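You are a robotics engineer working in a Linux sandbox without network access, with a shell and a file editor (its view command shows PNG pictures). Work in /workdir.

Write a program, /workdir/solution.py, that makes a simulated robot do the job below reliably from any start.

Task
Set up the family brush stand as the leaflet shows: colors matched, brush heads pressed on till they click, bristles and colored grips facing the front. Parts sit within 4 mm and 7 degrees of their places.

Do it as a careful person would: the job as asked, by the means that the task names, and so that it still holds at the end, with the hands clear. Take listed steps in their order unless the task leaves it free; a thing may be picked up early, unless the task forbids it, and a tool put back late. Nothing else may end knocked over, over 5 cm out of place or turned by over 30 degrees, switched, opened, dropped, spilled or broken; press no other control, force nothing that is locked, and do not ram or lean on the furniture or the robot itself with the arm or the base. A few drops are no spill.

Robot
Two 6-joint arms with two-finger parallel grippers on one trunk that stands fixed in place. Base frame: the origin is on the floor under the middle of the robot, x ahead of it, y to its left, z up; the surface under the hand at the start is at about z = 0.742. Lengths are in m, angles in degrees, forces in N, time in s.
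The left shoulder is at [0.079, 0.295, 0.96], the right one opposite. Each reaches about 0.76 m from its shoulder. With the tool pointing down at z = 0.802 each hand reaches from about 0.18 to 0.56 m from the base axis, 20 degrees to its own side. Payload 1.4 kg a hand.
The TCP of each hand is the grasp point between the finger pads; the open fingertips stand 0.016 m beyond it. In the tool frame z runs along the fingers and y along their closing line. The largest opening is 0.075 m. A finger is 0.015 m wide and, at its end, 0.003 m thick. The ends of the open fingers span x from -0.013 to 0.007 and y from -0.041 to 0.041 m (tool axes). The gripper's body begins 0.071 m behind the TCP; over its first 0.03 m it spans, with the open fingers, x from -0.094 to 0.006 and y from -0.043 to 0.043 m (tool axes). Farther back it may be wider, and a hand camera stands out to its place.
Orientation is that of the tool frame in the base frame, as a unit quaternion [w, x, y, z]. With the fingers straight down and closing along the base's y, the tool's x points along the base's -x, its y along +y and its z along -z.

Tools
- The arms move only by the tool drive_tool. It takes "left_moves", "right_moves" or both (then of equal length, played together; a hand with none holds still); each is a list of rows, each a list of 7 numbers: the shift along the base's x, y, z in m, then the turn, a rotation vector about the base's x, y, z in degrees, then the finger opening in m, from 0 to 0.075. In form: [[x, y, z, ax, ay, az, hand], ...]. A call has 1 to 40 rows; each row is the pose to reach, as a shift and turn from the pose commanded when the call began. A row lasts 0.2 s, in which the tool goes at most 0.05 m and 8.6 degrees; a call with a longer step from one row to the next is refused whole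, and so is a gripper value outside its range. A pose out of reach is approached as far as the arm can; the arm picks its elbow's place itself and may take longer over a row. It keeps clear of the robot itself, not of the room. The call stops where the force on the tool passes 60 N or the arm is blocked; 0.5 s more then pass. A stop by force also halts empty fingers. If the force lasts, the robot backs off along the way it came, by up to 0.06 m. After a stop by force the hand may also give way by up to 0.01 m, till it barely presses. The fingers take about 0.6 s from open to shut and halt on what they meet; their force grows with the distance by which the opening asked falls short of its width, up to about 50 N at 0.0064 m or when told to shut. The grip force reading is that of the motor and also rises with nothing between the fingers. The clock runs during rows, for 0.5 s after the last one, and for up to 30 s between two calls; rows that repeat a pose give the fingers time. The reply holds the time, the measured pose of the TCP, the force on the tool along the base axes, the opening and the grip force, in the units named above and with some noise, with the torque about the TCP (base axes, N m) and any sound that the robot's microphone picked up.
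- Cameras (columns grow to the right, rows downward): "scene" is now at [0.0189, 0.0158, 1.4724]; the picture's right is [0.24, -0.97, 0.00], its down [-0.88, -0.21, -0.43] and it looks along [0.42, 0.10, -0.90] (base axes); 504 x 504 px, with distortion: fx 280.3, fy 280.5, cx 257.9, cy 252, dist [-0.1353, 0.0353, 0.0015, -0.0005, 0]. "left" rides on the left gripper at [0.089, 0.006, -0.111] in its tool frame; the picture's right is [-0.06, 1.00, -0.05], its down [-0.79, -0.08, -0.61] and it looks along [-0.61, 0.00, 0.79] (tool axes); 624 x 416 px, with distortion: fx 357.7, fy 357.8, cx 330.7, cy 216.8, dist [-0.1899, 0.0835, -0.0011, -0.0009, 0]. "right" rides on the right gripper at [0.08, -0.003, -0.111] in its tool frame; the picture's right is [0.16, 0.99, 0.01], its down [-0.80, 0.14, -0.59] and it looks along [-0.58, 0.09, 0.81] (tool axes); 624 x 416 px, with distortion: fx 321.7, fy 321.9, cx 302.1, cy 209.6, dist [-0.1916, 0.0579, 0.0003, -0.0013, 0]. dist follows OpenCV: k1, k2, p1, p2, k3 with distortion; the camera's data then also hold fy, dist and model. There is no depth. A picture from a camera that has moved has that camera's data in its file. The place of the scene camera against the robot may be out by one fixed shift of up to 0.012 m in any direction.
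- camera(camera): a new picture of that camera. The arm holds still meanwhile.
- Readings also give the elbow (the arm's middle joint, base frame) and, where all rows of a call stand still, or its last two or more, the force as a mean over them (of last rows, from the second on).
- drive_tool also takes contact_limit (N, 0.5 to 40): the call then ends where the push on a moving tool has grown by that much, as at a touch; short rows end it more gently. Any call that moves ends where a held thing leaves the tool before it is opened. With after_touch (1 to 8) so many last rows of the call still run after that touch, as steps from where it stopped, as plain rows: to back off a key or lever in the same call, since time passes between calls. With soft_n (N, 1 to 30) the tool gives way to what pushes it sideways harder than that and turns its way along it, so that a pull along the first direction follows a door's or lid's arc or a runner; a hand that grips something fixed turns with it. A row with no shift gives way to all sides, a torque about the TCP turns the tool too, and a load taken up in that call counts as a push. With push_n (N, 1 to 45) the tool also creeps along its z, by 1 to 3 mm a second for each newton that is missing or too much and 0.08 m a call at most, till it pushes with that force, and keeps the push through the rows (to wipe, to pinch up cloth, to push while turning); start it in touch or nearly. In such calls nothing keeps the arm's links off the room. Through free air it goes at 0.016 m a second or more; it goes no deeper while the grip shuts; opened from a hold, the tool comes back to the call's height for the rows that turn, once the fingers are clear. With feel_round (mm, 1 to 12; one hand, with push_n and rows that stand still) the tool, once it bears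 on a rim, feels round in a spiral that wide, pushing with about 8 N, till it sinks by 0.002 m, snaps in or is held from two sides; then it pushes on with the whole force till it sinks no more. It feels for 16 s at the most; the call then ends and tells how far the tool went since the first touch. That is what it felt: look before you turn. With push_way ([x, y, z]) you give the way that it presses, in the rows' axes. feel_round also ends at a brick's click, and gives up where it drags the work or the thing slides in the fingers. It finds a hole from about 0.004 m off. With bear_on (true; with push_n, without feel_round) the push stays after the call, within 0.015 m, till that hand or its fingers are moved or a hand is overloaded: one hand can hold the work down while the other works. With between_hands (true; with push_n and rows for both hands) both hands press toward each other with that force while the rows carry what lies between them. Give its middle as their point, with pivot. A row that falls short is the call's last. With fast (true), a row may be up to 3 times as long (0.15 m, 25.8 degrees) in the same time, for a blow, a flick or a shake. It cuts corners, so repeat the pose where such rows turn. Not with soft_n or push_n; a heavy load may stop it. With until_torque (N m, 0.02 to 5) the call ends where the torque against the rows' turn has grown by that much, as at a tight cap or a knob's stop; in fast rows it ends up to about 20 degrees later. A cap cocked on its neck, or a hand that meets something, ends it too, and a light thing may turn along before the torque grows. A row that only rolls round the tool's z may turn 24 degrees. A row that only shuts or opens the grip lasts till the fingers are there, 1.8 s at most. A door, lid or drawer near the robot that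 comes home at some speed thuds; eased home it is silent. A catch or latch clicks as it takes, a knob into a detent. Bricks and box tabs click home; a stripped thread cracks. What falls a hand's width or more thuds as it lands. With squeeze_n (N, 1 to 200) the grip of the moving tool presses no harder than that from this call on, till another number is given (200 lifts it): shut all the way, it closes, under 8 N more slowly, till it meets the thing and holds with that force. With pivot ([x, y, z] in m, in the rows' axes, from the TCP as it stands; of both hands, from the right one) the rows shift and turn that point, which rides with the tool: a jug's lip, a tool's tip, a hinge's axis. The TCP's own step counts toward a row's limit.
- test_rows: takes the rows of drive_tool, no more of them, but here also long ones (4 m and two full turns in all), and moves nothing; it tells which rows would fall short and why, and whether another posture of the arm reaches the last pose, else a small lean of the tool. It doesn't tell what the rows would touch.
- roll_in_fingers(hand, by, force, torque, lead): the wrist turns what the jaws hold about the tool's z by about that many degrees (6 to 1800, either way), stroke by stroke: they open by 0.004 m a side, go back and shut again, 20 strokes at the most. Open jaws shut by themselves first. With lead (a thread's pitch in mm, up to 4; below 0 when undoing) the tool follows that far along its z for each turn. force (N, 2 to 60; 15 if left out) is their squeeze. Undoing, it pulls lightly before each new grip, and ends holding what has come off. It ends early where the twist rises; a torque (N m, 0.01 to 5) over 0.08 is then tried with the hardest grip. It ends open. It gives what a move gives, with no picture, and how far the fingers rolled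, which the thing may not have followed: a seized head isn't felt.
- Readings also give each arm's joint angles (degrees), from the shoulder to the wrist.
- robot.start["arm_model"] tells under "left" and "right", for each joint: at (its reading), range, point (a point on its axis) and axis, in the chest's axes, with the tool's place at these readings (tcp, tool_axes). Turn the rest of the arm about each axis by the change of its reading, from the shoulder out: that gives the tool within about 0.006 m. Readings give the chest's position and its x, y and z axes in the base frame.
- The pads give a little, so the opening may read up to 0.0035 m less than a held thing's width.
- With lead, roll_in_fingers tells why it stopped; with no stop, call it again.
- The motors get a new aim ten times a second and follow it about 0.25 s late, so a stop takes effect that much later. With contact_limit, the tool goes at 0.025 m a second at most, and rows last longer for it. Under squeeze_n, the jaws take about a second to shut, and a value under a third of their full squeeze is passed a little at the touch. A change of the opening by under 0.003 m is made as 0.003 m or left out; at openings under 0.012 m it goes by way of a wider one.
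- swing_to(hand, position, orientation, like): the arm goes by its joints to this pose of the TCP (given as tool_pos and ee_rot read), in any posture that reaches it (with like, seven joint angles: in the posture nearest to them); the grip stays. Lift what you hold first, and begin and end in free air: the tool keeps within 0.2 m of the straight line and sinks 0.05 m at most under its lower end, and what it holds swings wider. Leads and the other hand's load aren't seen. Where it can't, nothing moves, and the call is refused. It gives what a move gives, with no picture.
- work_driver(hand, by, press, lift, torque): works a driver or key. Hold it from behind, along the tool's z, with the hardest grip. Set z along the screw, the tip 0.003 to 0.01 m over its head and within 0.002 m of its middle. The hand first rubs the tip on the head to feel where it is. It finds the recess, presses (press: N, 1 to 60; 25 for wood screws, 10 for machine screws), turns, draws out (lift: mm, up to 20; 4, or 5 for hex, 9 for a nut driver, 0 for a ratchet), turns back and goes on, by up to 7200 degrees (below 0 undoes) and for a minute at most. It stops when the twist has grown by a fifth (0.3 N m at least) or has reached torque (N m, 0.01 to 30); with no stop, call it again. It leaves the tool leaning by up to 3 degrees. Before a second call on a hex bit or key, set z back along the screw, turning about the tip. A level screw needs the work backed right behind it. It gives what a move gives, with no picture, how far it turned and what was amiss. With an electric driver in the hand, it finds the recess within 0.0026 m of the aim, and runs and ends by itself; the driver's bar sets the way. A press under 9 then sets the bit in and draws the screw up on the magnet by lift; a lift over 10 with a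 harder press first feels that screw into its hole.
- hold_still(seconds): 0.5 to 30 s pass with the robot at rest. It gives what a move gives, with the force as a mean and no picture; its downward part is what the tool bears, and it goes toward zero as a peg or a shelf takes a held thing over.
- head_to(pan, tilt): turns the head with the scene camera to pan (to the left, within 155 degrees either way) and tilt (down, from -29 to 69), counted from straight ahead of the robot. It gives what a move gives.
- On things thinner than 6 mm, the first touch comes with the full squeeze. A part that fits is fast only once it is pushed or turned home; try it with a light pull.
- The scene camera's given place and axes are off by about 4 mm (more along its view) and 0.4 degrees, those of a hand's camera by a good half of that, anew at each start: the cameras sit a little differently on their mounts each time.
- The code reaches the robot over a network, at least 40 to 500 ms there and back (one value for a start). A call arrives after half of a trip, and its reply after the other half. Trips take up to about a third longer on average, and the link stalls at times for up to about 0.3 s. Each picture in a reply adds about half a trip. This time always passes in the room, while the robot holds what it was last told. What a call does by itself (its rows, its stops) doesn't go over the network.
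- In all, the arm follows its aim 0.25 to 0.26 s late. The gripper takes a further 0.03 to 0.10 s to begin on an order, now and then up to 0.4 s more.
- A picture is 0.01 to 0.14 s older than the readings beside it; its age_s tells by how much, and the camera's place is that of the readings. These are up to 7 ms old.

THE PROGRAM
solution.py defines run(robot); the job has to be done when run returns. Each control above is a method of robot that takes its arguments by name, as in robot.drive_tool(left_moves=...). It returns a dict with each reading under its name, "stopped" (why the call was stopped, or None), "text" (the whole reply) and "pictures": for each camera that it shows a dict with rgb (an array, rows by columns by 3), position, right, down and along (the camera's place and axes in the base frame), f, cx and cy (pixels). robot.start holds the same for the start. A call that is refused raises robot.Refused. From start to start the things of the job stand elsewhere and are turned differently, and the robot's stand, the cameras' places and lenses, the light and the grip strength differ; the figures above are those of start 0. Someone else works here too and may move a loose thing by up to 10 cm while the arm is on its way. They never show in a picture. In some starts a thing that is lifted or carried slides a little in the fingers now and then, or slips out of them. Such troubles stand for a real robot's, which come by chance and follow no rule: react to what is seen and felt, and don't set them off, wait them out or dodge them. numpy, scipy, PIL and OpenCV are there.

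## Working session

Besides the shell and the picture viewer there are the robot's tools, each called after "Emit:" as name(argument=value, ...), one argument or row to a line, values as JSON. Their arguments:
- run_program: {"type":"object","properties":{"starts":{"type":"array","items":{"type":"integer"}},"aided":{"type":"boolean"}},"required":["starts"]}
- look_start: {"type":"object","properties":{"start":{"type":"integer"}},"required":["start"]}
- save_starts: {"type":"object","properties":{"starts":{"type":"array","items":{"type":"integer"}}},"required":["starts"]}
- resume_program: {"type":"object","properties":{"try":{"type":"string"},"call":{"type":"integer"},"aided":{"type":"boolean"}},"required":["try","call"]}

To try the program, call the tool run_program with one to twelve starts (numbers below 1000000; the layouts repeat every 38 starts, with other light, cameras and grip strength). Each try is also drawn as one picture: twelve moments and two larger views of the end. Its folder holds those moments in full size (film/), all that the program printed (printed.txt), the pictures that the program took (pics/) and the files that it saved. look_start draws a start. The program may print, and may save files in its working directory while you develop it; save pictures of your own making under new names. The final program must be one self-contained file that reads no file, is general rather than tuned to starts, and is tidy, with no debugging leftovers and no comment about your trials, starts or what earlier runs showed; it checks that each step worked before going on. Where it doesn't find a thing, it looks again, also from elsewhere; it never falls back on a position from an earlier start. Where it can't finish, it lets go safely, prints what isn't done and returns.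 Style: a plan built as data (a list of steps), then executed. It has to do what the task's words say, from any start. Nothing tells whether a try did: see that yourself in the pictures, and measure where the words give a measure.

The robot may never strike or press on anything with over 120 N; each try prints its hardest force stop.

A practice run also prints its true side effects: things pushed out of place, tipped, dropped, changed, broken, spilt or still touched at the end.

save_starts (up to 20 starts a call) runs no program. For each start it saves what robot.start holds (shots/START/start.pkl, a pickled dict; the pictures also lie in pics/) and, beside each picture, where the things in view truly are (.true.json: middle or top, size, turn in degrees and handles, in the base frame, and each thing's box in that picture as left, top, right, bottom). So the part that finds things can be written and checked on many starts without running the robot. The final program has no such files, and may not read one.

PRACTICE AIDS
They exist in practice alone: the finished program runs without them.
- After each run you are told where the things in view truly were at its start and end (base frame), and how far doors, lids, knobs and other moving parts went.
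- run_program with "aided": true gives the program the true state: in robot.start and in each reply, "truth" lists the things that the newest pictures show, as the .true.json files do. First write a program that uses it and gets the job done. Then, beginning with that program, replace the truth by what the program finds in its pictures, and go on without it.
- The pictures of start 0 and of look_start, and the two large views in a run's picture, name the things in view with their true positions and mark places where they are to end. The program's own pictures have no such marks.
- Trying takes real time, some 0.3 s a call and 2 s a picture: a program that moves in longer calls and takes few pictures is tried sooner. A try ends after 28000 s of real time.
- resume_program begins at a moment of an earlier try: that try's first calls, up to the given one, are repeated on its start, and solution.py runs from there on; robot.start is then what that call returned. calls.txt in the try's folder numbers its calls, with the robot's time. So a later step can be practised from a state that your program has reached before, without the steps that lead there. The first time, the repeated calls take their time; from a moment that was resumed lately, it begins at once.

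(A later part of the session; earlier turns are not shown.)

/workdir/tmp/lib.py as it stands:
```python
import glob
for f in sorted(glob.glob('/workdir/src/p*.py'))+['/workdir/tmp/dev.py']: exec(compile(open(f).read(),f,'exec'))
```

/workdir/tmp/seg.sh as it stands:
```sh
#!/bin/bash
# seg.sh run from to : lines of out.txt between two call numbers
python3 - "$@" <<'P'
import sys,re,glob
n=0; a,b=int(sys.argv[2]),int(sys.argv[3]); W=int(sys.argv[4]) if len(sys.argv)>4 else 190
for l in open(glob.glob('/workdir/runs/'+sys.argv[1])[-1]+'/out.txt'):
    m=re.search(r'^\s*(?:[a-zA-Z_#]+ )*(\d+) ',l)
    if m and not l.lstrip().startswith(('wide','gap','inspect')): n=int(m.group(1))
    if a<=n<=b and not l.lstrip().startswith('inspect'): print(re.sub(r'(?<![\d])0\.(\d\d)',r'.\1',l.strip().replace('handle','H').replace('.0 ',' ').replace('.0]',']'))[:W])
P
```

```bash
cd /workdir && python3 tmp/judge.py '063*' | cut -c1-330; for s in 165 143 144; do N=60 python3 tmp/ev.py "063_*t$s" | sed 's/## [0-9]* heard: snap | //g' | cut -c1-3500; done
```

```text
063_start138 OK [1.9 1. ] snaps 3
063_start139 OK [1.6 2. ] snaps 3
063_start140 OK [2. 1.] snaps 3
063_start141 OK [2.2 3. ] snaps 3
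063_start142 OK [2.6 2. ] snaps 3
063_start143 FAIL [419.4 155. ] snaps 0 pink toothbrush handle 323.9mm 12deg t0 pink ring 419.4mm 0deg t0 blue toothbrush handle 213.8mm 94deg t0 blue ring 404.3mm 0deg t0 green toothbrush handle 281.5mm 155deg t0 green ring 272.7mm 0deg t0 floss box 341.1mm 19deg t90 gray drip saucer 268.8mm 0deg t0 yellow rinsing cup 319.1mm 0
063_start144 FAIL [ 56.6 139. ] snaps 1 pink toothbrush handle 6.5mm 110deg t5 pink ring 11.5mm 0deg t5 brush head 56.6mm 55deg t28 brush head 33.1mm 139deg t31 brush head 14.2mm 112deg t6 Stopped because the blue handle is not where it was. Not done: heads pressed on, bristles to the front; everything still in place; each head 
063_start146 OK [2.7 4. ] snaps 3
063_start147 OK [3.3 3. ] snaps 3
063_start148 OK [1.6 1. ] snaps 3
063_start149 OK [3. 1.] snaps 3
063_start165 FAIL [198.   1.] snaps 0 pink ring 1.0mm 0deg t180 blue ring 198.0mm 0deg t180 Stopped because neither hand can bring the blue ring to its place. Not done: rings onto their handles; grips still to the front; heads pressed on, bristles to the front; everything still in place; each head has clicked, in line with its g
== 063_start165
D:f57 | D:s103 | D:c147 | D:ph234 | D:bh275 | D:gh332 | MOVED head 340-348 [5. 3. 1.] | ## stopped 353 stopped in row 9 (right hand): the held thing left the tool; the commanded pose is now the meas | TROUBLE 354 the right arm was stopped in row 9 (right hand): the held thing left the tool; the commanded pose  | D:pr400 | BLOCKED 443 blue ring 30.6 for 22 | BLOCKED 464 blue ring 30.8 for 22 | BLOCKED 482 blue ring 8.0 for 0 | ## 484 heard: thud | TROUBLE 510 neither hand can bring the blue ring to its place plan_carry | TROUBLE 512 neither hand can bring the blue ring to its place plan_carry | TROUBLE 514 neither hand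 can bring the blue ring to its place plan_carry | BLOCKED 560 green ring 6.3 for 0 | D:gr575 | TROUBLE 578 neither hand can bring the blue ring to its place plan_carry | TROUBLE 580 neither hand can bring the blue ring to its place plan_carry | TROUBLE 582 neither hand can bring the blue ring to its place plan_carry | TROUBLE 584 neither hand can bring the blue ring to its place plan_carry | TROUBLE 586 neither hand can bring the blue ring to its place plan_carry | TROUBLE 588 neither hand can bring the blue ring to its place plan_carry | Stopped because neither hand can bring the blue ring to its place. Not done: rings onto their handles; grips s
== 063_start143
## stopped 40 stopped in row 7 (left hand): the held thing left the tool; the commanded pose is now the measur | TROUBLE 41 the left arm was stopped in row 7 (left hand): the held thing left the tool; the commanded pose is  | TROUBLE 59 the floss is not where it was grasp, grasp, reach, reach, confirm | TROUBLE 71 the floss is not where it was grasp, grasp, reach, reach, confirm | TROUBLE 83 the floss is not where it was grasp, grasp, reach, reach, confirm | TROUBLE 95 the floss is not where it was grasp, grasp, reach, reach, confirm | TROUBLE 107 the floss is not where it was grasp, grasp, reach, reach, confirm | TROUBLE 117 the floss is not where it was grasp, grasp, reach, reach, confirm | TROUBLE 154 the floss is not where it was grasp, grasp, reach, reach, confirm | TROUBLE 162 the floss is not where it was grasp, grasp, reach, reach, confirm | Stopped because the floss is not where it was. Not done: floss into its slot; saucer into its circle; cup onto
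== 063_start144
D:f58 | D:s84 | D:c111 | D:ph199 | D:bh281 | D:gh321 | D:pr356 | BLOCKED 391 blue ring 6.8 for 0 | D:br404 | D:gr440 | D:ph446 | D:bh450 | D:gh454 | BLOCKED 488 head 2.3 for -0.5 | TROUBLE 532 the head does not click press | MOVED head 537-546 [ -42. -102.  -14.] | D:ph783 | TROUBLE 802 neither hand can bring the head to its place plan_carry | TROUBLE 822 neither hand can bring the head to its place plan_carry | TROUBLE 840 neither hand can bring the head to its place plan_carry | TROUBLE 858 neither hand can bring the head to its place plan_carry | TROUBLE 876 neither hand can bring the head to its place plan_carry | TROUBLE 898 neither hand can bring the head to its place plan_carry | TROUBLE 985 the pink handle is not where it was insert, insert | TROUBLE 1069 the head does not click press | MOVED brush 1069-1072 [-3.  0. -1.] | ## 1123 heard: thud | TROUBLE 1214 the pink handle is not where it was grasp, grasp, reach, reach, confirm | D:c1251 | D:ph1467 | D:bh1505 | D:gh1625 | D:pr1625 | TROUBLE 1663 the head does not click press | MOVED brush 1666-1668 [2. 4. 1.] | ## 1746 heard: thud | TROUBLE 1765 the pink handle is not where it was grasp, grasp, reach, reach, confirm | TROUBLE 1799 the pink handle is not where it was grasp, grasp, reach, reach, confirm | TROUBLE 1870 the fingers do not get to the pink handle turn_to_front, twist, twist, grasp, grasp, reach, reach | TROUBLE 1881 the blue handle is not where it was grasp, grasp, reach, reach, confirm | Stopped because the blue handle is not where it was. Not done: heads pressed on, bristles to the front; everyt
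```

```bash
cd /workdir && tmp/seg.sh '063_*t143' 28 75 220
```

```text
29 l floss(122,.83,1.54,1) [-1.6 -0.5 -0.7 0.6]
wide cup 1.71,0->2.19 [-0.9 -0.3 0.9 0.3 -0.3 -0.7]
31 l floss(142,.80,1.46,5) [-1.6 -0.3 -0.7 0.6]
33 l floss(158,.80,1.48,4) [-1.6 -0.1 -0.7 0.6]
37 l floss(104,.88,1.32,5) [-2.2 -1 -1.4 1.1]
gap 43.6 in hand [-1.6 0.1 -0.5 0.1 -2.7 -1.3]
39 l floss(105,.95,1.73,3) [-1.2 -0.7 -2.1 0.7]
insert 39 floss ending 0,0
## stopped 40 stopped in row 7 (left hand): the held thing left the tool; the commanded pose is now the measured one
TROUBLE 41 the left arm was stopped in row 7 (left hand): the held thing left the tool; the commanded pose is now the measured one ['work_on', 'advance', 'insert', 'insert', 'hover', 'travel', 'go', 'follow', 'send']
45 l floss!(126,.27,.11,7) [18.5 -83.5 133.2 22] [-1.4 1.1 -0.3 -1.2] est[-44.3 382.1 95.7 3.9 5 -18.8] true[-62.9 464.2 -24 -42] tilt 90,0
48 l stand(102,.99,1.64,5) [19 -82.7 133.2 21.9] [-1.9 -0.8 -0.3 -0.8] est[-43.4 384.6 95.6 3.9 5 -19.3] true[-62.9 464.2 -24 -42] tilt 90,0
found 48 floss 2.28 [398.4 441.4 767.8] [-4.8 -1.4 6.1 -89.9]
50 l floss(35,.71,1.39,5) [-1.2 -0.3 0.8 88.6] [-1.7 -0.9 -0.2 -0.8] est[-84.1 459 -11.6 13.7 97 35.6] true[-62.9 464.2 -24 -42] tilt 90,0
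52 l floss(61,.49,1.35,5) [-0.4 0.5 -1.4 4.8] [-1.9 -1 -0.2 -0.8] est[-54.9 444.1 -15.8 -62.9 94.2 105.4] true[-62.9 464.2 -24 -42] tilt 90,0
54 l floss(94,.91,1.36,12) [-2.2 -0.3 0.9 2.5]
grasp 54 floss left pitch 50 z 39 q [-44 64 72.8 64.4 54.1 62.3] doubt 0.5
57 l floss(128,.91,1.50,4) [-1.6 0.3 0.6 1.4]
59 l floss(148,.77,1.51,1) [-2.1 0.2 -2.1 89.8]
TROUBLE 59 the floss is not where it was ['work_on', 'advance', 'grasp', 'grasp', 'reach', 'reach', 'confirm']
63 l floss(107,.64,1.59,5) [0.9 -0.1 -4.3 89.5]
66 l floss(116,.73,1.10,15) [0.3 1.5 2 1]
grasp 66 floss left pitch 50 z 39 q [-43.7 64.8 71.1 65.4 54.2 61.3] doubt 1.0
69 l floss(126,.92,1.49,0) [-0.9 1.6 1.8 1.1]
71 l floss(146,.79,1.49,0) [-1.1 1.3 -1.1 89.6]
TROUBLE 71 the floss is not where it was ['work_on', 'advance', 'grasp', 'grasp', 'reach', 'reach', 'confirm']
75 l floss(107,.61,1.60,3) [1.1 0.7 -3.5 89.3]
wide floss 1.40,7->1.93 [3.4 1.8 0.3 -1.2 -0.3 -0.5]
```

```bash
cd /workdir && tmp/seg.sh '063_*t165' 400 515 220
```

```text
400 l pinkH(186,.89,1.47,3) pinkring(77,.86,1.55,3) [10.6 -3.9 5.7 0] [9.4 -3.5 6 0.3] est[1.2 -0.5 -0.4 -0.3 -0.9 -0.1] true[0 0 0 -103.5] tilt 180,0
DONE 400 713s pink ring est[0.1 0 -0 -0 0 37.6] true[0 0 0 -66] tilt 180,0
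grasp 400 blue ring left pitch 50 z 15 q [52.2 71.6 55.5 3.6 89.8 -1.3] doubt 10.0
402 l bluering(65,.91,1.52,4) [5.3 -3.9 5.7 0]
404 l bluering(76,.96,1.31,3) [5.2 -4 5.7 0]
406 l bluering(81,.69,.74,8) [5.1 -4 5.7 0]
wide green ring 1.80,7->2.06 [0.7 -1.5 0.1 0.6 -0.1 0.1]
413 l bluering(68,.59,.73,1) [3 -1.7 5.8 0]
gap 17.4 in hand [-0.6 -0.4 0.4 0.8 -1.2 -0]
wide blue ring 1.74,0->2.18 [0.1 0.7 -6.6 4.8 -10.1 1.1]
415 l bluering(65,.75,1.42,3) [2.2 -0.3 6.7 0]
insert 415 blue ring ending 75,0
417 l blueH(83,.82,.89,0) bluering(65,.75,1.71,2) [3.5 -2.8 6.2 0] [9.2 -3.9 6 -0.8] est[-0.5 -2.8 61.7 -0.2 -0.4 -0.1] true[5 -4 60 29] tilt 7,0
419 l blueH(146,.87,1.13,0) bluering(64,.61,1.65,4) [2.9 -2.1 6.4 0] [9.2 -3.8 6 -0.8] est[-3.1 -2.2 34.3 0.1 0 -1.6] true[3 -4 33 29] tilt 7,0
424 l blueH(144,.82,1.06,0) bluering(65,.71,1.67,3) [2.5 -2.2 6.4 0] [9.2 -3.8 6 -0.8] est[-1.4 -0.3 33.8 -0.2 -0.4 0.4] true[5 -2 32 30] tilt 7,0
433 l blueH(146,.84,1.10,1) bluering(65,.66,1.63,3) [1 -1.9 6.3 0] [9.2 -3.9 6 -0.8] est[-0.9 0.1 33.3 0.5 -0.8 0.3] true[7 -2 32 30] tilt 7,0
BLOCKED 443 blue ring 30.6 for 22
445 l blueH(138,.88,1.09,1) bluering(66,.68,1.58,3) [0.8 -2.1 6.6 0] [8.2 -3.8 6 -0.7] est[-1.2 -3.3 34.5 -0.2 -0.2 -0.6] true[6 -5 33 29] tilt 7,0
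450 l blueH(142,.87,1.12,2) bluering(64,.78,1.64,2) [-0.4 -2.1 6.2 0] [8.2 -3.9 6 -0.7] est[-0.4 0.9 34.1 0.3 -0.5 1.2] true[8 -1 33 31] tilt 7,0
459 l blueH(139,.86,1.08,0) bluering(64,.86,1.65,3) [-0.4 -2.2 6.5 0] [8.2 -3.9 6 -0.7] est[-1.5 -1.3 33.9 -0.3 -0.2 0.9] true[7 -3 32 31] tilt 7,0
BLOCKED 464 blue ring 30.8 for 22
466 l blueH(123,.85,1.10,1) bluering(65,.74,1.66,2) [-0.1 -1.1 6.3 0] [8.2 -3.8 6 -0.7] est[1.9 -4.2 38.2 -0.5 -0.5 0.4] true[10 -7 37 29] tilt 7,0
469 l blueH(141,.83,1.04,1) bluering(65,.82,1.57,1) [-0.9 -1.6 6.6 0] [8.2 -3.8 6 -0.6] est[1 -1.7 33 0.1 0.1 1.2] true[10 -4 31 30] tilt 6,0
473 l blueH(141,.84,1.13,1) bluering(65,.77,1.62,1) [-0.9 -1.6 6.3 0] [8.3 -3.8 6 -0.6] est[1 -0.7 33.2 0.2 -0.1 1.6] true[10 -3 32 30] tilt 6,0
480 l blueH(169,.75,1.03,2) bluering(58,.74,1.06,1) [-1.3 -1.8 6.5 0] [10.2 -3.8 5.5 -0.6] est[-1.3 1.1 18.4 0.3 0.4 2.2] true[10 -1 17 31] tilt 6,1
BLOCKED 482 blue ring 8 for 0
## 484 heard: thud
486 l blueH(164,.82,1.08,1) bluering!(75,.71,.18,21) [-79.9 61.8 177.9 0] [8.2 -3.9 6 -0.4] est[3.1 -4.4 9.8 -0.6 -1.8 0.1] true[91 -70 -162 -159] tilt 180,0
489 l bluering!(63,.41,.22,12) [-79.9 61.8 177.9 0]
491 l bluering!(49,.51,.28,13) [-79.9 61.6 177.9 0]
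493 l bluering!(74,.39,.21,4) [-80 61.6 177.9 0]
495 l  [-80 61.5 177.9 0]
found 495 blue ring 2.52 [681.6 1.4 750.9] [-2.6 0.8 13.8 0]
497 l bluering(15,.73,1.45,2) [8.2 -4 3.9 0]
499 l  [8.2 -3.9 4 0]
501 l  [8.2 -3.9 3.9 0]
503 l  [8.1 -3.8 4 0]
505 l bluering!(18,.39,1.19,1) [8.1 -3.7 4 0]
508 r bluering(24,.54,.84,6) [10.8 -4.5 2.5 0]
510 r bluering!(28,.29,.81,3) [10.5 -4.8 2.5 0]
TROUBLE 510 neither hand can bring the blue ring to its place ['work_on', 'advance', 'plan_carry']
512 r bluering!(24,.33,.72,0) [10.6 -4.7 2.5 0]
TROUBLE 512 neither hand can bring the blue ring to its place ['work_on', 'advance', 'plan_carry']
wide blue ring 1.70,4->2.01 [-0.3 -0.1 -2.1 5.7 8 -4.4]
514 r bluering(34,.71,1.31,5) [9.7 -4.4 2.6 0]
TROUBLE 514 neither hand can bring the blue ring to its place ['work_on', 'advance', 'plan_carry']
grasp 514 green ring right pitch 45 z 16 q [-3 31.7 139.6 -33.1 90.8 0.6] doubt 9.5
```

```bash
cd /workdir && tmp/seg.sh '063_*t144' 454 580 220
```

```text
454 l greenH(280,.80,1.28,3) [7.3 -0 3.3 0.4]
DONE 454 953s green H est[-0.1 0.9 0.3 0.1 -0.1 0.5] true[0 0.4 0 0] tilt 0,0
457 r head(142,.88,1.56,3) [8.2 -1 3.4 0.8]
459 r head(91,.88,1.44,1) [8.5 -1 3.3 0.9]
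461 r head(95,.95,1.51,1) [8.4 -1 3.4 -0.7]
twist 461 head -54.0
grasp 461 head right pitch 30 z 21 q [13.5 23.9 131.9 -3 89 6.1] doubt 0.9
464 r head(111,.89,1.08,2) [8.5 -1 3.3 -0.7]
466 r head(133,.86,.97,1) [8.5 -1 3.3 -0.7]
wide stand 1.73,1->2.09 [1 0.1 1.2 -0.2 0.4 -0]
468 r head(149,.84,.52,2) [8.5 -1 3.3 -0.7]
wide head 1.12,2->1.47 [-0.2 0.1 -4.2 -1.6 0.5 -0.5]
474 r head(45,.80,.67,2) [3.9 -1.8 2.1 -0.7]
gap 12.9 in hand [-0.8 1.9 1.9 -10.3 -4.3 -0.1]
wide head 1.07,24->1.55 [1.5 2.3 -0.6 0.9 -6.2 3.3]
476 r head(51,.73,.86,1) [3.8 0.8 2.1 -1.1]
478 r head(36,.69,.87,0) [5.5 3.1 1.4 -1.5]
wide head 1.54,33->1.66 [-1.6 -0.7 0.1 -0.6 2.6 -0.8]
484 r head(38,.68,.87,1) [5 2.4 1.9 -1.1]
486 r head(37,.68,.86,3) [6.9 2.9 3 -1.9]
488 r head(34,.74,.77,2) [6.9 3.1 3.1 -2]
BLOCKED 488 head 2.3 for -0.5
492 r head(106,.76,1.40,2) [7.5 1.1 4.2 -14.9]
495 r head(91,.81,1.33,2) [8.4 0.3 3.3 -14.9]
497 r head(91,.91,1.53,4) [8.5 0.2 3.3 -1.6]
499 r head(147,.85,1.55,10) [8.7 -0.1 2.9 -1.2]
grasp 499 head right pitch 25 z 21 q [8.1 37.3 104.2 46.8 63.3 -99.1] doubt 0.9
502 r head(107,.89,1.38,0) [8.6 -0 3.1 -1.2]
504 r head(128,.91,1.14,0) [8.6 -0 3.2 -1.2]
506 r head(151,.87,.69,1) [8.6 -0.1 3.2 -1.2]
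510 r head(41,.49,.74,5) [8.3 -1.7 2.6 -0.3]
gap 12.8 in hand [-0.7 -1.6 0.1 0.7 1 0.1]
512 r head(47,.53,1.04,1) [8.3 -0.6 2.7 -0.3]
insert 512 head ending 0,0
514 r pinkH(94,.78,1.31,2) head(47,.57,.55,7) [9.2 1.1 2.9 1.6] [8.8 1.2 3.4 0.6] est[2.3 -1.4 54.2 0.2 -0.2 -0.5] true[1.6 -1.5 54 -4] tilt 4,0
516 r pinkH(123,.79,1.15,1) head(45,.56,.57,3) [10 0.8 2.6 0.8] [8.7 1.3 3.4 0.6] est[1.8 -1.9 23.9 -0.1 0.2 -0.3] true[0.6 -1.5 24 -3] tilt 4,0
519 r pinkH(125,.78,1.13,1) head(45,.56,.59,2) [9.7 0.9 2.3 1] [8.7 1.4 3.4 0.6] est[0.4 -0.7 23.6 0.3 0.5 -0.1] true[-0.4 -0.5 24 -3] tilt 3,0
523 r pinkH(127,.70,1.07,0) head(45,.58,.60,2) [10.6 0.4 2.4 1.5] [8.7 1.4 3.4 0.5] est[0.2 0 23.8 0.6 0.6 0.4] true[-1.4 0.5 24 -3] tilt 3,0
525 r pinkH(133,.70,.90,2) head(45,.53,.67,2) [9.8 0.3 2.2 1.4] [7.8 0.4 3.4 0.5] est[0.3 -0.1 13.5 0.7 0.7 0.4] true[-1.4 -0.5 14 -3] tilt 3,0
528 r pinkH(132,.74,.93,2) head(45,.53,.82,1) [9.4 0.3 2.2 1.2] [7.9 1.4 3.4 0.6] est[1.1 -0.1 4 0.6 0.3 0.1] true[-0.4 0.5 5 -3] tilt 4,1
wide head .69,1->1.43 [-0.2 0.7 5.8 -4.6 -0.4 0.1]
530 r pinkH(143,.72,1.08,3) head(48,.62,.81,4) [13.4 0.2 1.8 1.2] [8.8 1.4 3.4 0.5] est[-1.2 -0.2 1 0.7 7.1 0.2] true[-1.4 0.5 2 -3] tilt 3,0
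532 r pinkH(134,.54,1.00,2) head(50,.52,.76,1) [14.2 0.4 2.2 0.8] [12.8 0.5 2.9 0.5] est[-9.1 0.9 1 0.7 1.9 0.8] true[-9.4 0.4 2 -2] tilt 8,4
TROUBLE 532 the head does not click ['work_on', 'advance', 'press']
stand_on 533 head [395 -95 748]
535 r cup!(85,.40,.47,3) pinkH!(133,.21,.40,15) pinkring!(55,.00,-.02,0) head!(62,.21,.52,13) [4.6 -8.6 -1.2 17.7] [80.8 -31.5 29.4 -80.5] est[-59.3 70.3 -33.5 12.2 -22.2 90.3] true[13.2 33.5 -6 -9] tilt 20,22
wide blue H 1.20,8->1.62 [1.8 -3.5 -5.2 -1.1 6 0.8]
537 r pinkH!(107,.12,.27,0) head!(92,.22,.29,4) [4.3 -16.4 -0.6 40.5] [78.8 -43.5 35.4 -63.5] est[-54.3 96.6 -46.9 14.5 -28.2 93.3] true[15.7 52.5 -18 -11] tilt 33,33
## 538 heard: snap
546 r pinkH!(141,.16,.25,1) head!(56,.30,.29,8) [5.5 -19 15.1 24.7] [105.9 101.6 92.4 -60.4] est[-92.5 -22.5 -171 0.6 -0.7 87.6] true[7.9 97.5 -134 0] tilt 84,87
555 r pinkH!(142,.11,.26,0) head!(49,.35,.30,4) [4.5 -20.2 14.9 24.8] [100.9 97.7 91.9 -60.4] est[-87.9 -19.6 -168.2 0.1 -1.6 87.7] true[7.9 97.5 -130 0] tilt 84,86
557 r pinkH!(139,.15,.27,0) head!(54,.28,.25,4) [4.6 -20.4 15.1 24.8] [99.9 97.7 93.9 -60.4] est[-87.9 -19.8 -172.1 0.1 -1.5 87.7] true[6.9 97.5 -134 0] tilt 84,87
561 r pinkH!(193,.08,.17,1) head!(108,.35,.70,10) [1.1 -19.3 25.4 24.8] [100 97.7 98.4 -59.4] est[-88.4 -19.9 -172.7 0.1 -1.4 87.7] true[9.9 96.5 -141 1] tilt 90,90
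564 r head!(102,.28,.18,22) head!(82,.02,.00,0) [1.6 -19.6 27.1 24.8]
566 r head!(95,.25,.32,16) head!(67,.01,-.00,0) [1.7 -19.8 27.2 24.8]
568 r pinkH!(110,.25,.25,1) head!(99,.23,.36,27) head!(81,.15,.10,4) [1.7 -19.8 27.2 24.8]
570 r head!(88,.01,.01,0) head!(95,.04,-.04,1) [53 115.5 3.2 36.8]
572 r head!(79,.04,.00,0) head!(78,.04,-.08,1) [53 115.5 3.2 36.8]
574 r head!(95,.07,.04,4) head!(102,.03,-.06,0) [53 115.5 3.3 36.8]
576 r head!(92,.05,-.08,1) [48 56.2 3.3 37.9]
578 r head!(79,.10,-.07,2) [48 56.2 3.3 37.9]
580 r head!(64,.36,.25,27) [48 56.2 3.3 37.9]
```

```bash
cd /workdir && cat src/p7_world.py
```

```text
# ---------------------------------------------------------------- the world

RANKS = ('stand', 'tray', 'leaflet', 'cup', 'handle', 'floss', 'ring', 'head', 'saucer')
SCENERY = ('tray', 'leaflet')
DRIFT = [0.04, 0.04, 0, 0, 0, 0.02]
CREEP = [0.06, 0.06, 0.06, 0.08, 0.08, 0.08]
STIRRED = np.array([3, 3, 0.1, 0.1, 0.1, 4])
SLID = np.array([3, 0.15, 3, 0.3, 4, 0.3])
SLIPS = [(8, 0.2, 0), (0, 0.7, 0), (2, 0.7, 11), (2, 0.7, -11), (8, 2, 0)]
ROCKED = np.array([0.5, 0.5, 0.1, 0.3, 0.3, 4])
MOVED_BY = 130
# How well a thing has to match to count as found, and to be followed from picture to picture.
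FIND_MERIT = dict(zip(RANKS, (1.45, 1.15, 1.6, 1.7, 1.5, 1.75, 1.95, 1.65, 1.45)))
FOLLOW_MERIT, FAINT_MERIT, HELD_MERIT = 1.15, 0.95, 0.85
# A held thing looks alike in all pictures, so the errors in its distance do not average out.
HELD_VAGUENESS = np.array([1, 1, 8, 1, 1, 1])


class World:
    """The robot and what it knows of the things on the table."""

    def __init__(self, robot):
        self.robot, self.state = robot, Filter()
        self.arms = {side: Arm(robot, self.state, side) for side in SIDES}
        self.arms['left'].other, self.arms['right'].other = self.arms['right'], self.arms['left']
        self.overview = Camera(self.state, 'scene', robot.start['pictures']['scene'])
        self.table_slot = self.state.add([8], 742)
        self.things, self.fingers = [], Thing(self.state, 'fingers')
        self.fingers.put(np.eye(4), np.zeros(6))

    def add(self, kind, colour=None):
        self.things.append(Thing(self.state, kind, colour))
        return self.things[-1]

    def named(self, *names):
        return [thing for name in names for thing in self.things if name in (thing.name, thing.kind)]

    def located(self):
        return sorted((t for t in self.things if t.located()), key=lambda t: (t.in_hand(), RANKS.index(t.kind)))

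    def table(self):
        return self.state.x[self.table_slot[0]]

    def unknown_height(self, points):
        """How high the things whose places are not known may stand at these points."""
        heights = 0
        for thing in self.things:
            if not thing.located() and thing.kind not in SCENERY:
                near = thing.base is None or norm(points[..., :2] - thing.place()[:2]) < thing.radius + MOVED_BY
                foot = thing.place()[2] - self.table() if thing.seated() else TRAY_FLOOR
                heights = np.maximum(heights, near * (foot + thing.height))
        return heights

    def furnish(self, tray, kind):
        """Gives a tray its collars or pegs, on the side where the things of that kind stand."""
        if np.median([carry(inverse(tray.pose()), thing.place())[1] for thing in self.named(kind)]) < 0:
            tray.base = tray.base @ turn(2, 180)
        tray.set_shape(fittings(kind) + shape('tray', None))

    def rest(self, thing):
        """Tells the filter that the thing stands square on what is under it, if it seems to.

        A head may stand a little higher, on the foot of a peg.
        """
        frame, spread = thing.pose(), 2 if thing.kind == 'head' else 0
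        height = self.table() + spread + (self.support(frame[:3, 3]) if thing.radius < 50 else 0)
        errors = difference(shift(*frame[:2, 3], height) @ turn(2, yaw(frame)), frame)[2:5]
        if thing.radius > 50 or abs(errors[0]) < 2.5 + spread and tilt(frame) < 3:
            rows = thing.rows()[2:5] - self.state.pick(self.table_slot, np.eye(3)[:, :1])
            self.state.tell(rows, errors, [0.1 + spread, 0.1, 0.1] if thing.radius < 50 else [0.05, 0.02, 0.02])

    def shoot(self, camera):
        return self.develop(camera, self.robot.camera(camera=camera.name)['pictures'][camera.name])

    def develop(self, camera, data):
        """Prepares a picture. The first ones of the empty fingers tell how the camera sits on its hand."""
        picture, arm = camera.receive(data), camera.arm
        if arm and not arm.held and arm.gap > 18 and camera.finger_views < 4:
            fingers = self.fingers
            fingers.solids, fingers.holder = finger_edges(arm.gap), arm
            view, rows = camera.view(fingers)
            match = Match(picture, fingers.solids, view, self.state.covariance(rows), [], 1.6)
            if match.good:
                self.absorb(picture, fingers, match)
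                camera.finger_views += 1
        if arm:
            camera.block_fingers(picture)
        return picture

    def screens(self, camera, thing, frame):
        """The solids that may hide the thing from the camera if it is at frame."""
        back, result = inverse(camera.pose()), []
        sight = carry(back @ frame, [0, 0, thing.height / 2])
        for other in self.located():
            view = back @ other.pose()
            middle = carry(view, [0, 0, other.height / 2])
            aside = norm(middle - sight * np.clip(middle @ sight / (sight @ sight), 0, 1))
            if other is not thing and other.kind != 'leaflet' and aside < sum(
                    np.hypot(t.radius, t.height / 2) for t in (thing, other)):
                result += [(solid, view) for solid in other.bodies]
        if thing.kind == 'handle' and not thing.holder and upright(frame):
            result.append((HOLDER, back @ frame))
        return result

    def match(self, picture, thing):
        """Fits the thing near where it should be. A part of the same shape but another colour does not count."""
        view, rows = picture.camera.view(thing)
        solids = thing.solids if thing.doubt() < 12 else thing.bodies
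        screens = self.screens(picture.camera, thing, thing.pose())
        least = HELD_MERIT if thing.in_hand() else FIND_MERIT[thing.kind] - 0.3
        faint = thing.kind == 'saucer' or thing.kind in ('head', 'handle') and thing.seated()
        follow = min(least, FAINT_MERIT if faint else FOLLOW_MERIT)
        match = Match(picture, solids, view, self.state.covariance(rows), screens, (follow, least),
                      HELD_VAGUENESS if thing.in_hand() else 1)
        if match.good and thing.colour:
            match.good = self.colour_of(picture, thing, match.view) in (None, thing.colour)
        return match

    def match_widely(self, picture, thing, match, anchored):
        """Tries whether the thing, or the hand with the camera, has moved more than expected."""
        state, arm, before = self.state, picture.camera.arm, self.state.P.copy()
        scale = [1, 1, 0, 0, 0, 0.3] if thing.radius > 50 else [1, 1, 1, 1, 1, 4 if thing.kind == 'head' else 1]
        thing.loosen(ROCKED if thing.seated() else STIRRED * scale)
        if arm and not anchored:
            state.loosen(arm.slack, 3 * SLACK)
        return self.rematch(picture, thing, match, 0.25, before)

    def match_slid(self, picture, thing, match):
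        """Tries whether the thing has slid or swung in the fingers."""
        size = np.clip(thing.height / 60, 0.2, 1)
        for drop, scale, swing in SLIPS[:1 if match.quality > 0.85 else None]:
            before, base, plain = self.state.P.copy(), thing.base, match
            thing.let_slide(scale * SLID * [size, 1, size, 1, 1, 1], size * drop, swing)
            match = self.rematch(picture, thing, match, 0.33 if scale > 0.2 else 0.22, before)
            if match is plain:
                thing.base = base
        return match

    def rematch(self, picture, thing, match, gain, before):
        """Keeps the loosened filter only if it gives a match that is better by gain."""
        wider = self.match(picture, thing)
        needed = max(match.merit + (gain if match.surprise < 30 else -0.05), FOLLOW_MERIT)
        needed += wider.surprise * (1 - wider.quality) / 50
        sharp = wider.quality > 0.6 or not thing.in_hand() or thing.kind != 'head'
        if wider.good and sharp and wider.count > max(0.5 * match.count, 25) and wider.merit > needed:
            return wider
        self.state.P = before
        return match

    def absorb(self, picture, thing, match):
        """Tells the filter of a match. A tray's outline is vague, and a head's says little about its turn."""
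        state, start = self.state, match.start
        trust = np.eye(6) * (0.15 if thing.kind == 'tray' and picture.camera.arm else 1)
        if thing.kind == 'head':
            axis = np.r_[0, 0, 0, 12 * start[:3, 2]]
            trust = np.linalg.inv(np.eye(6) + match.information @ np.outer(axis, axis))
        x, P = state.x.copy(), state.P
        for _ in range(2):
            view, rows = picture.camera.view(thing)
            curved = difference(view, start) - rows @ (state.x - x)
            state.x, state.P = x, P
            state.update(rows, trust @ match.information, trust @ (match.pull - match.information @ curved))

    def take_in(self, picture, thing, match):
        """Absorbs a match and reads the marks that tell which way the thing faces.

        A held thing keeps its frame, because the hand's way has been planned for that frame.
        """
        self.absorb(picture, thing, match)
        reader = {'handle': self.read_grip, 'head': self.read_tufts, 'floss': self.read_label}.get(thing.kind)
        if reader and not thing.in_hand():
            reader(picture, thing, match)

    def study(self, picture):
        """Fits everything that the picture should show. Returns the match for each such thing."""
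        matches, anchored = {}, False
        for thing in self.located():
            middle = carry(inverse(picture.camera.pose()), thing.middle())
            if thing.kind == 'leaflet' or middle[2] < 0.3 * norm(middle) or picture.camera.arm and norm(middle) > 520:
                continue
            thing.loosen(CREEP if thing.in_hand() else DRIFT)
            match = self.match(picture, thing)
            if match.count < 14:
                continue
            if thing.in_hand():
                match = self.match_slid(picture, thing, match)
            elif (match.quality < 0.7 or not match.good) and match.share > 0.3:
                match = self.match_widely(picture, thing, match, anchored)
            if match.good:
                self.take_in(picture, thing, match)
                anchored |= thing.kind != 'tray' and match.count > 100
            clear = match.good or match.quality < 0.5 or not thing.seated()
            shown = match.share > 0.5 and match.count > 30 or match.quality < 0.33 and match.count > 120
            if clear and shown and picture.camera.arm:
                thing.seen, thing.missed = thing.seen + match.good, 0 if match.good else thing.missed + 1
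            elif thing.seated() and match.good and match.quality > 0.65 and match.count > 60:
                thing.missed = 0
            matches[thing] = match
        return matches

    def coat(self, picture, handle, view, paint, heights):
        """How much of the paint the handle shows at each angle, and how much of the handle is in sight there."""
        points = on_round(ROUND[:, None], 14.1, np.array(heights))
        eye = inverse(view)[:3, 3]
        pixels = picture.project(carry(view, points))
        shown = picture.shows(pixels) & ((unit((eye - points)[..., :2]) * unit(points[..., :2])).sum(-1) > 0.35)
        for solid, frame in self.screens(picture.camera, handle, picture.camera.pose() @ view):
            back = inverse(frame)
            shown[shown] = ~solid.hides(carry(back @ view, points[shown]), back[:3, 3])
        return (sample(paint, pixels) * shown).mean(1), shown.mean(1)

    def colour_of(self, picture, thing, view):
        """The colour of the ring or handle that is seen there, if it is clear."""
        if thing.kind == 'ring':
            pixels = picture.project(carry(view, on_round(ROUND[::8], 7.3, thing.height)))
            amounts = [sample(picture.paint(colour), pixels).sum() for colour in COLOURS]
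        else:
            amounts = [max(self.coat(picture, thing, view, paint, heights)[0].sum()
                           for heights in ([BAND - 2], [BAND], [BAND + 2], GRIP_HEIGHTS))
                       for paint in map(picture.tinted, COLOURS)]
        first, second = np.sort(amounts)[:0:-1]
        return COLOURS[np.argmax(amounts)] if first > 3 + 2 * second else None

    def read_grip(self, picture, handle, match):
        """Turns the handle's frame to where its coloured grip is, or must be since it is nowhere else."""
        paint, shown = self.coat(picture, handle, match.view, picture.grip_like(handle.colour), GRIP_HEIGHTS)
        handle.votes += paint - 0.4 * shown - 0.3 * shown * handle.votes
        fits = (np.abs(wrap(ROUND[:, None] - ROUND)) < GRIP_ANGLE) @ handle.votes
        likely = ROUND[fits > fits.max() - 0.6]
        if handle.doubt() > 7 or fits[np.abs(wrap(ROUND)) < 10].max() < fits.max() - 3:
            likely = wrap(likely - ROUND[fits.argmax()])
            steps = fits.argmax() + round(likely.mean() / ROUND[1])
            handle.votes = np.roll(handle.votes, -steps)
            handle.face(steps * ROUND[1], 5 + likely.std())
        elif paint.sum() > 8 and norm(match.view[:3, 3]) < 330:
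            handle.readings += 1

    def read_bristles(self, picture, head):
        """Tries all the ways that a head may face, and keeps the one that fits best."""
        view, rows = picture.camera.view(head)
        covariance = self.state.covariance(rows) + both(view) @ np.diag(np.square([1, 1, 1, 0, 0, 15])) @ both(view).T
        screens = self.screens(picture.camera, head, head.pose())
        match = max((Match(picture, head.solids, view @ turn(2, angle), covariance, screens, FOLLOW_MERIT)
                     for angle in range(0, 360, 30)), key=lambda match: (match.good, match.merit))
        if match.good:
            head.face(yaw(inverse(view) @ match.view), 6)
            head.loosen([0.5, 0.5, 0.5, 0, 0, 0])
            head.readings, match = 0, self.match(picture, head)
        if match.good:
            self.take_in(picture, head, match)

    def read_tufts(self, picture, head, match):
        """Measures a head's turn by the stripes that its tufts make when they are seen from above."""
        view, angle = picture.camera.view(head)[0], 0
        eye = inverse(view)[:3, 3] - BRUSH[:3, 3]
        if norm(eye) > 230 or eye[2] < 0.55 * norm(eye) or match.share < 0.6:
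            return
        slopes = [cv2.Scharr(picture.smooth, -1, *order) for order in ((1, 0), (0, 1))]
        side = on_round(*grid(ROUND, [5.6], np.linspace(4.6, 8.6, 9)))
        for _ in range(2):
            frame = view @ turn(2, angle) @ BRUSH
            points = carry(frame, side[(unit(inverse(frame)[:3, 3] - side) * unit(side * [1, 1, 0])).sum(1) > 0.45])
            pixels, angles = picture.project(points), angle + np.arange(-25, 25, 0.25)
            gradients = np.stack([sample(slope, pixels) for slope in slopes], -1)
            ways = unit(picture.project(points + (view @ turn(2, angles))[:, None, :3, 1]) - pixels)
            misfits = (np.einsum('anj,ncj->anc', ways, gradients) ** 2).sum((1, 2))
            angle = angles[misfits.argmin()]
        if picture.shows(pixels).all() and misfits.min() < 0.045 * (gradients ** 2).sum() and abs(angle) < 25:
            if (head.readings or head.seated()) and abs(angle) < 5:
                self.state.tell(head.turn_row(), [angle], [1.2])
                head.readings += 1
            else:
                head.face(angle, 1.5)
                head.readings = 1

    def read_label(self, picture, floss, match):
        """Turns the frame of a floss box that may have tumbled, so that the lettering is at its top."""
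        facing = unit(inverse(match.view)[:3, 3])[0]
        if not floss.holder and abs(facing) > 0.4 and match.share > 0.95:
            word = np.c_[(*grid([9 * np.sign(facing)], np.arange(-14, 15), np.arange(30, 36)),)]
            turns = shift(z=floss.height / 2) @ turn(0, [0, 90, 180, 270]) @ shift(z=-floss.height / 2)
            paleness = -sample(picture.hsv[1].copy(), picture.project(carry(match.view @ turns, word))).mean(1)
            if paleness.max() > paleness[0] + 0.03:
                floss.base = floss.base @ turns[paleness.argmax()]
                floss.loosen([2, 2, 2, 1, 1, 1])

    def suppose(self, picture, thing, bearer, offset):
        """Takes the thing to be at that offset from the bearer, if this fits the picture best."""
        frame, least = bearer.pose() @ offset, FIND_MERIT[thing.kind] - 0.45
        match = Match(picture, thing.solids, inverse(picture.camera.pose()) @ frame, 0.4 * np.eye(6),
                      self.screens(picture.camera, thing, frame), least)
        if match.good and not (thing.known and self.match(picture, thing).merit > match.merit + 0.1):
            thing.put(offset, [0.4] * 6)
            thing.holder = bearer
            thing.pass_to(None)

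    def support(self, places):
        """How high over the table the surface is at a place, or at each of many."""
        heights = np.zeros(np.shape(places)[:-1])
        for thing in self.located():
            if thing.kind in ('stand', 'tray'):
                over = thing.bodies[-1].distance(carry(inverse(thing.pose()), places) * [1, 1, 0] + 3 * UP) < 0
                heights = np.maximum(heights, over * (DECK if thing.kind == 'stand' else TRAY_FLOOR))
        return heights

    def guesses(self, picture, thing, centre, radius, fallen):
        """The poses of the upright or fallen thing near centre that fit the picture best, and how coarse they are."""
        eye, centre = picture.camera.pose(), np.r_[centre[:2], self.table()]
        pixel, size = norm(centre - eye[:3, 3]) / picture.focal[0], thing.radius + fallen * thing.height / 12
        blur = 1 if size < 6 * pixel else 2 if size < 20 * pixel else 4
        step, tile = 1.3 * blur * pixel, 0.2 * pixel * picture.focal[0]
        if fallen:
            posture, size, period = lying(thing), max(thing.radius, thing.height / 2), 360
        else:
            posture, period = np.eye(4), 0 if thing.kind in ('handle', 'head') else SYMMETRY.get(thing.kind, 0)
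        angles = np.linspace(-90, period - 90, int(period * RAD * size / step / 1.5) + 1, endpoint=False)
        if thing.kind == 'leaflet':
            angles = np.arange(-130, -49, 5)
        cells = np.arange(-tile / 2, tile / 2, step)
        moves = np.c_[(*grid(cells, cells, [0]),)]
        tiles, found = np.arange(-(radius // tile) - 1, radius // tile + 2) * tile, []
        for place in centre + np.c_[(*grid(tiles, tiles, [0]),)]:
            spot = carry(inverse(eye) @ pose(place) @ posture, thing.height / 2 * UP)
            if (norm(place - centre) > radius + tile / 2 or spot[2] < 60 or picture.camera.arm and norm(spot) > 500
                    or (np.abs(picture.project(spot) - picture.size / 2) > picture.size / 2 + 20).any()):
                continue
            levels = self.support(place + moves) * (thing.radius < 50)
            for angle in angles:
                frame = pose(place) @ turn(2, angle) @ posture
                view, shifts = inverse(eye) @ frame, moves + np.outer(levels, UP)
                outline = Outline(picture, thing.bodies, view, cropped=False)
                scores = outline.scores(view, np.c_[shifts @ eye[:3, :3], 0 * shifts], blur, 60)
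                for _ in range(2):
                    best = shifts[scores.argmax()]
                    found.append((scores.max(), pose(best) @ frame))
                    scores[norm(shifts - best) < 15] = -1
        found = [frame for _, frame in sorted(found, key=lambda item: -item[0])[:150] if self.has_room(thing, frame)]
        rise, lean = (10, 7) if fallen else (0.5, 0.2) if thing.base is None or thing.radius > 50 else (2, 3)
        return found[:6], [step, step, rise, lean, lean, 0.5 * period / len(angles)]

    def has_room(self, thing, frame):
        for other in self.located():
            spot = carry(inverse(other.pose()), frame[:3, 3])
            if other.kind == 'leaflet' and spot[1] > -12 and abs(spot[0]) < 330:
                return False
            alike = other.kind == thing.kind or not {thing.kind, other.kind} & {'stand', *SCENERY}
            overlaps = abs(spot[2]) < 20 and norm(spot) < 8 + 0.55 * (thing.radius + other.radius)
            if other is not thing and alike and overlaps:
                return False
        return True

    def is_decoy(self, eye, thing, match):
        """Whether the match may stem from the stand's sockets or the leaflet's drawings, which resemble the parts."""
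        beyond = carry(eye, 3 * carry(match.view, match.outline.rows[:, :3]))
        for other in self.named('stand', 'leaflet'):
            if other.known and thing.kind in HOLDS and match.quality < 0.8:
                back = inverse(other.pose())
                hidden = [solid.hides(carry(back, beyond), carry(back, eye[:3, 3])) for solid in other.bodies]
                if np.any(hidden, 0).mean() > 0.5:
                    return True
        return False

    def candidates(self, picture, thing, centre, radius, fallen):
        """Matches the thing at each of the best guesses."""
        frames, sigmas = self.guesses(picture, thing, centre, radius, fallen)
        eye = picture.camera.pose()
        for frame in frames:
            screens, view = self.screens(picture.camera, thing, frame), inverse(eye) @ frame
            axis = np.r_[0, 0, 0, view[:3, 2]] * (30 if thing.kind == 'head' else 0)
            covariance = both(eye).T @ np.diag(np.square(sigmas)) @ both(eye) + np.outer(axis, axis)
            for angle in range(0, 360, 90 if thing.kind == 'head' else 360):
                yield Match(picture, thing.bodies, view @ turn(2, angle), covariance, screens, FIND_MERIT[thing.kind])

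    def find(self, picture, thing, centre, radius):
        """Looks for a thing whose place is not known. A part that has got lost may also have fallen over."""
        eye, matches = picture.camera.pose(), list(self.candidates(picture, thing, centre, radius, False))
        if thing.base is not None and thing.height > 0.6 * thing.radius and thing.kind not in SCENERY:
            matches += self.candidates(picture, thing, centre, radius, True)
        for match in sorted(matches, key=lambda match: -match.merit - 0.15 * upright(eye @ match.view)):
            if (match.good and match.share > 0.55 and self.has_room(thing, eye @ match.view)
                    and not self.is_decoy(eye, thing, match)
                    and (not thing.colour or self.colour_of(picture, thing, match.view) == thing.colour)):
                thing.put(eye @ match.view, [25, 25, 12, 10, 10, 10])
                thing.seen = int(bool(picture.camera.arm))
                self.rest(thing)
                self.take_in(picture, thing, match)
                return match
        return None
```

```bash
cd /workdir && cat tmp/full.py tmp/replay.py && python3 tmp/full.py 2 063_start143:57 063_start143:59 063_start165:413 063_start165:433 && echo ok
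```

```text
from replay import *
import os; os.path.exists("/workdir/tmp/a.png") and os.remove("/workdir/tmp/a.png")
# full.py COLS run:n ... -> tmp/a.png: whole pictures with overlay
ims=[]; cols=int(sys.argv[1])
for a in sys.argv[2:]:
    r,*ns=a.split(':')
    for n in ns:
        d=glob.glob('/workdir/runs/'+r)[-1]; w,p=restore(f'{d}/s{int(n):03d}.pkl'); im=overlay(w,p,w.study(p),S=1); im=cv2.resize(im,(624,416)); cv2.putText(im,f'{r[-7:]}:{n}',(3,14),0,.5,(0,255,255),1); ims.append(im)
while len(ims)%cols: ims.append(0*ims[0])
cv2.imwrite('/workdir/tmp/a.png',np.vstack([np.hstack(ims[r:r+cols]) for r in range(0,len(ims),cols)]))
exec(open('/workdir/tmp/lib.py').read())
class Fake:
    def __init__(s,L): s.start=L[0][2]
def replay(f,init=True):
    L=pickle.load(open(f,'rb')); w=World(Fake(L)); T={}
    for _,_,o in L:
        for t in o.get('truth',[]):
            if 'size' in t: T.setdefault((t['name'],)+(tuple(np.round(np.array(t['centre'][:2])*100)) if t['name']=='brush head' else ()),t)
    w.truth=list(T.values())
    if init: from_truth(w,w.truth)
    for n,(name,kw,o) in enumerate(L):
        if name=='drive_tool':
            a=w.arms['left' if 'left_moves' in kw else 'right']; q=a.q; a.listen(o)
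            if norm(a.q-q)>2: a.command=a.q+DRAG*np.sign(a.q-q)
        if name=='camera':
            c=kw['camera']; cam=w.overview if c=='scene' else w.arms[c].camera
            yield n,w,w.develop(cam,o['pictures'][c])
START=pickle.load(open('/workdir/shots/0/start.pkl','rb'))
def restore(f):
    d,data,side,truth=pickle.load(open(f,'rb')); w=World(Fake([(0,0,START)])); w.truth=truth
    load_into(w,d)
    return w,w.develop(w.arms[side].camera if side in w.arms else w.overview,data)
if __name__=='__main__':
    for f in sys.argv[1:]:
        for n,w,p in replay(f'/workdir/runs/{f}/calls.pkl'):
            ms=w.study(p); overlay(w,p,ms,f'/workdir/runs/{f}/r{n:03d}')
            if len(sys.argv)==2: print(n,p.camera.name,f'F{p.fm.quality:.2f},{p.fm.surprise:.0f}' if hasattr(p,'fm') else '',brief(ms))
        for t in w.things: print(t.name,difference(t.pose(),true_pose(t.true)),end='; ')
        print([w.state.x[a.camera.slots] for a in w.arms.values()])
ok
```

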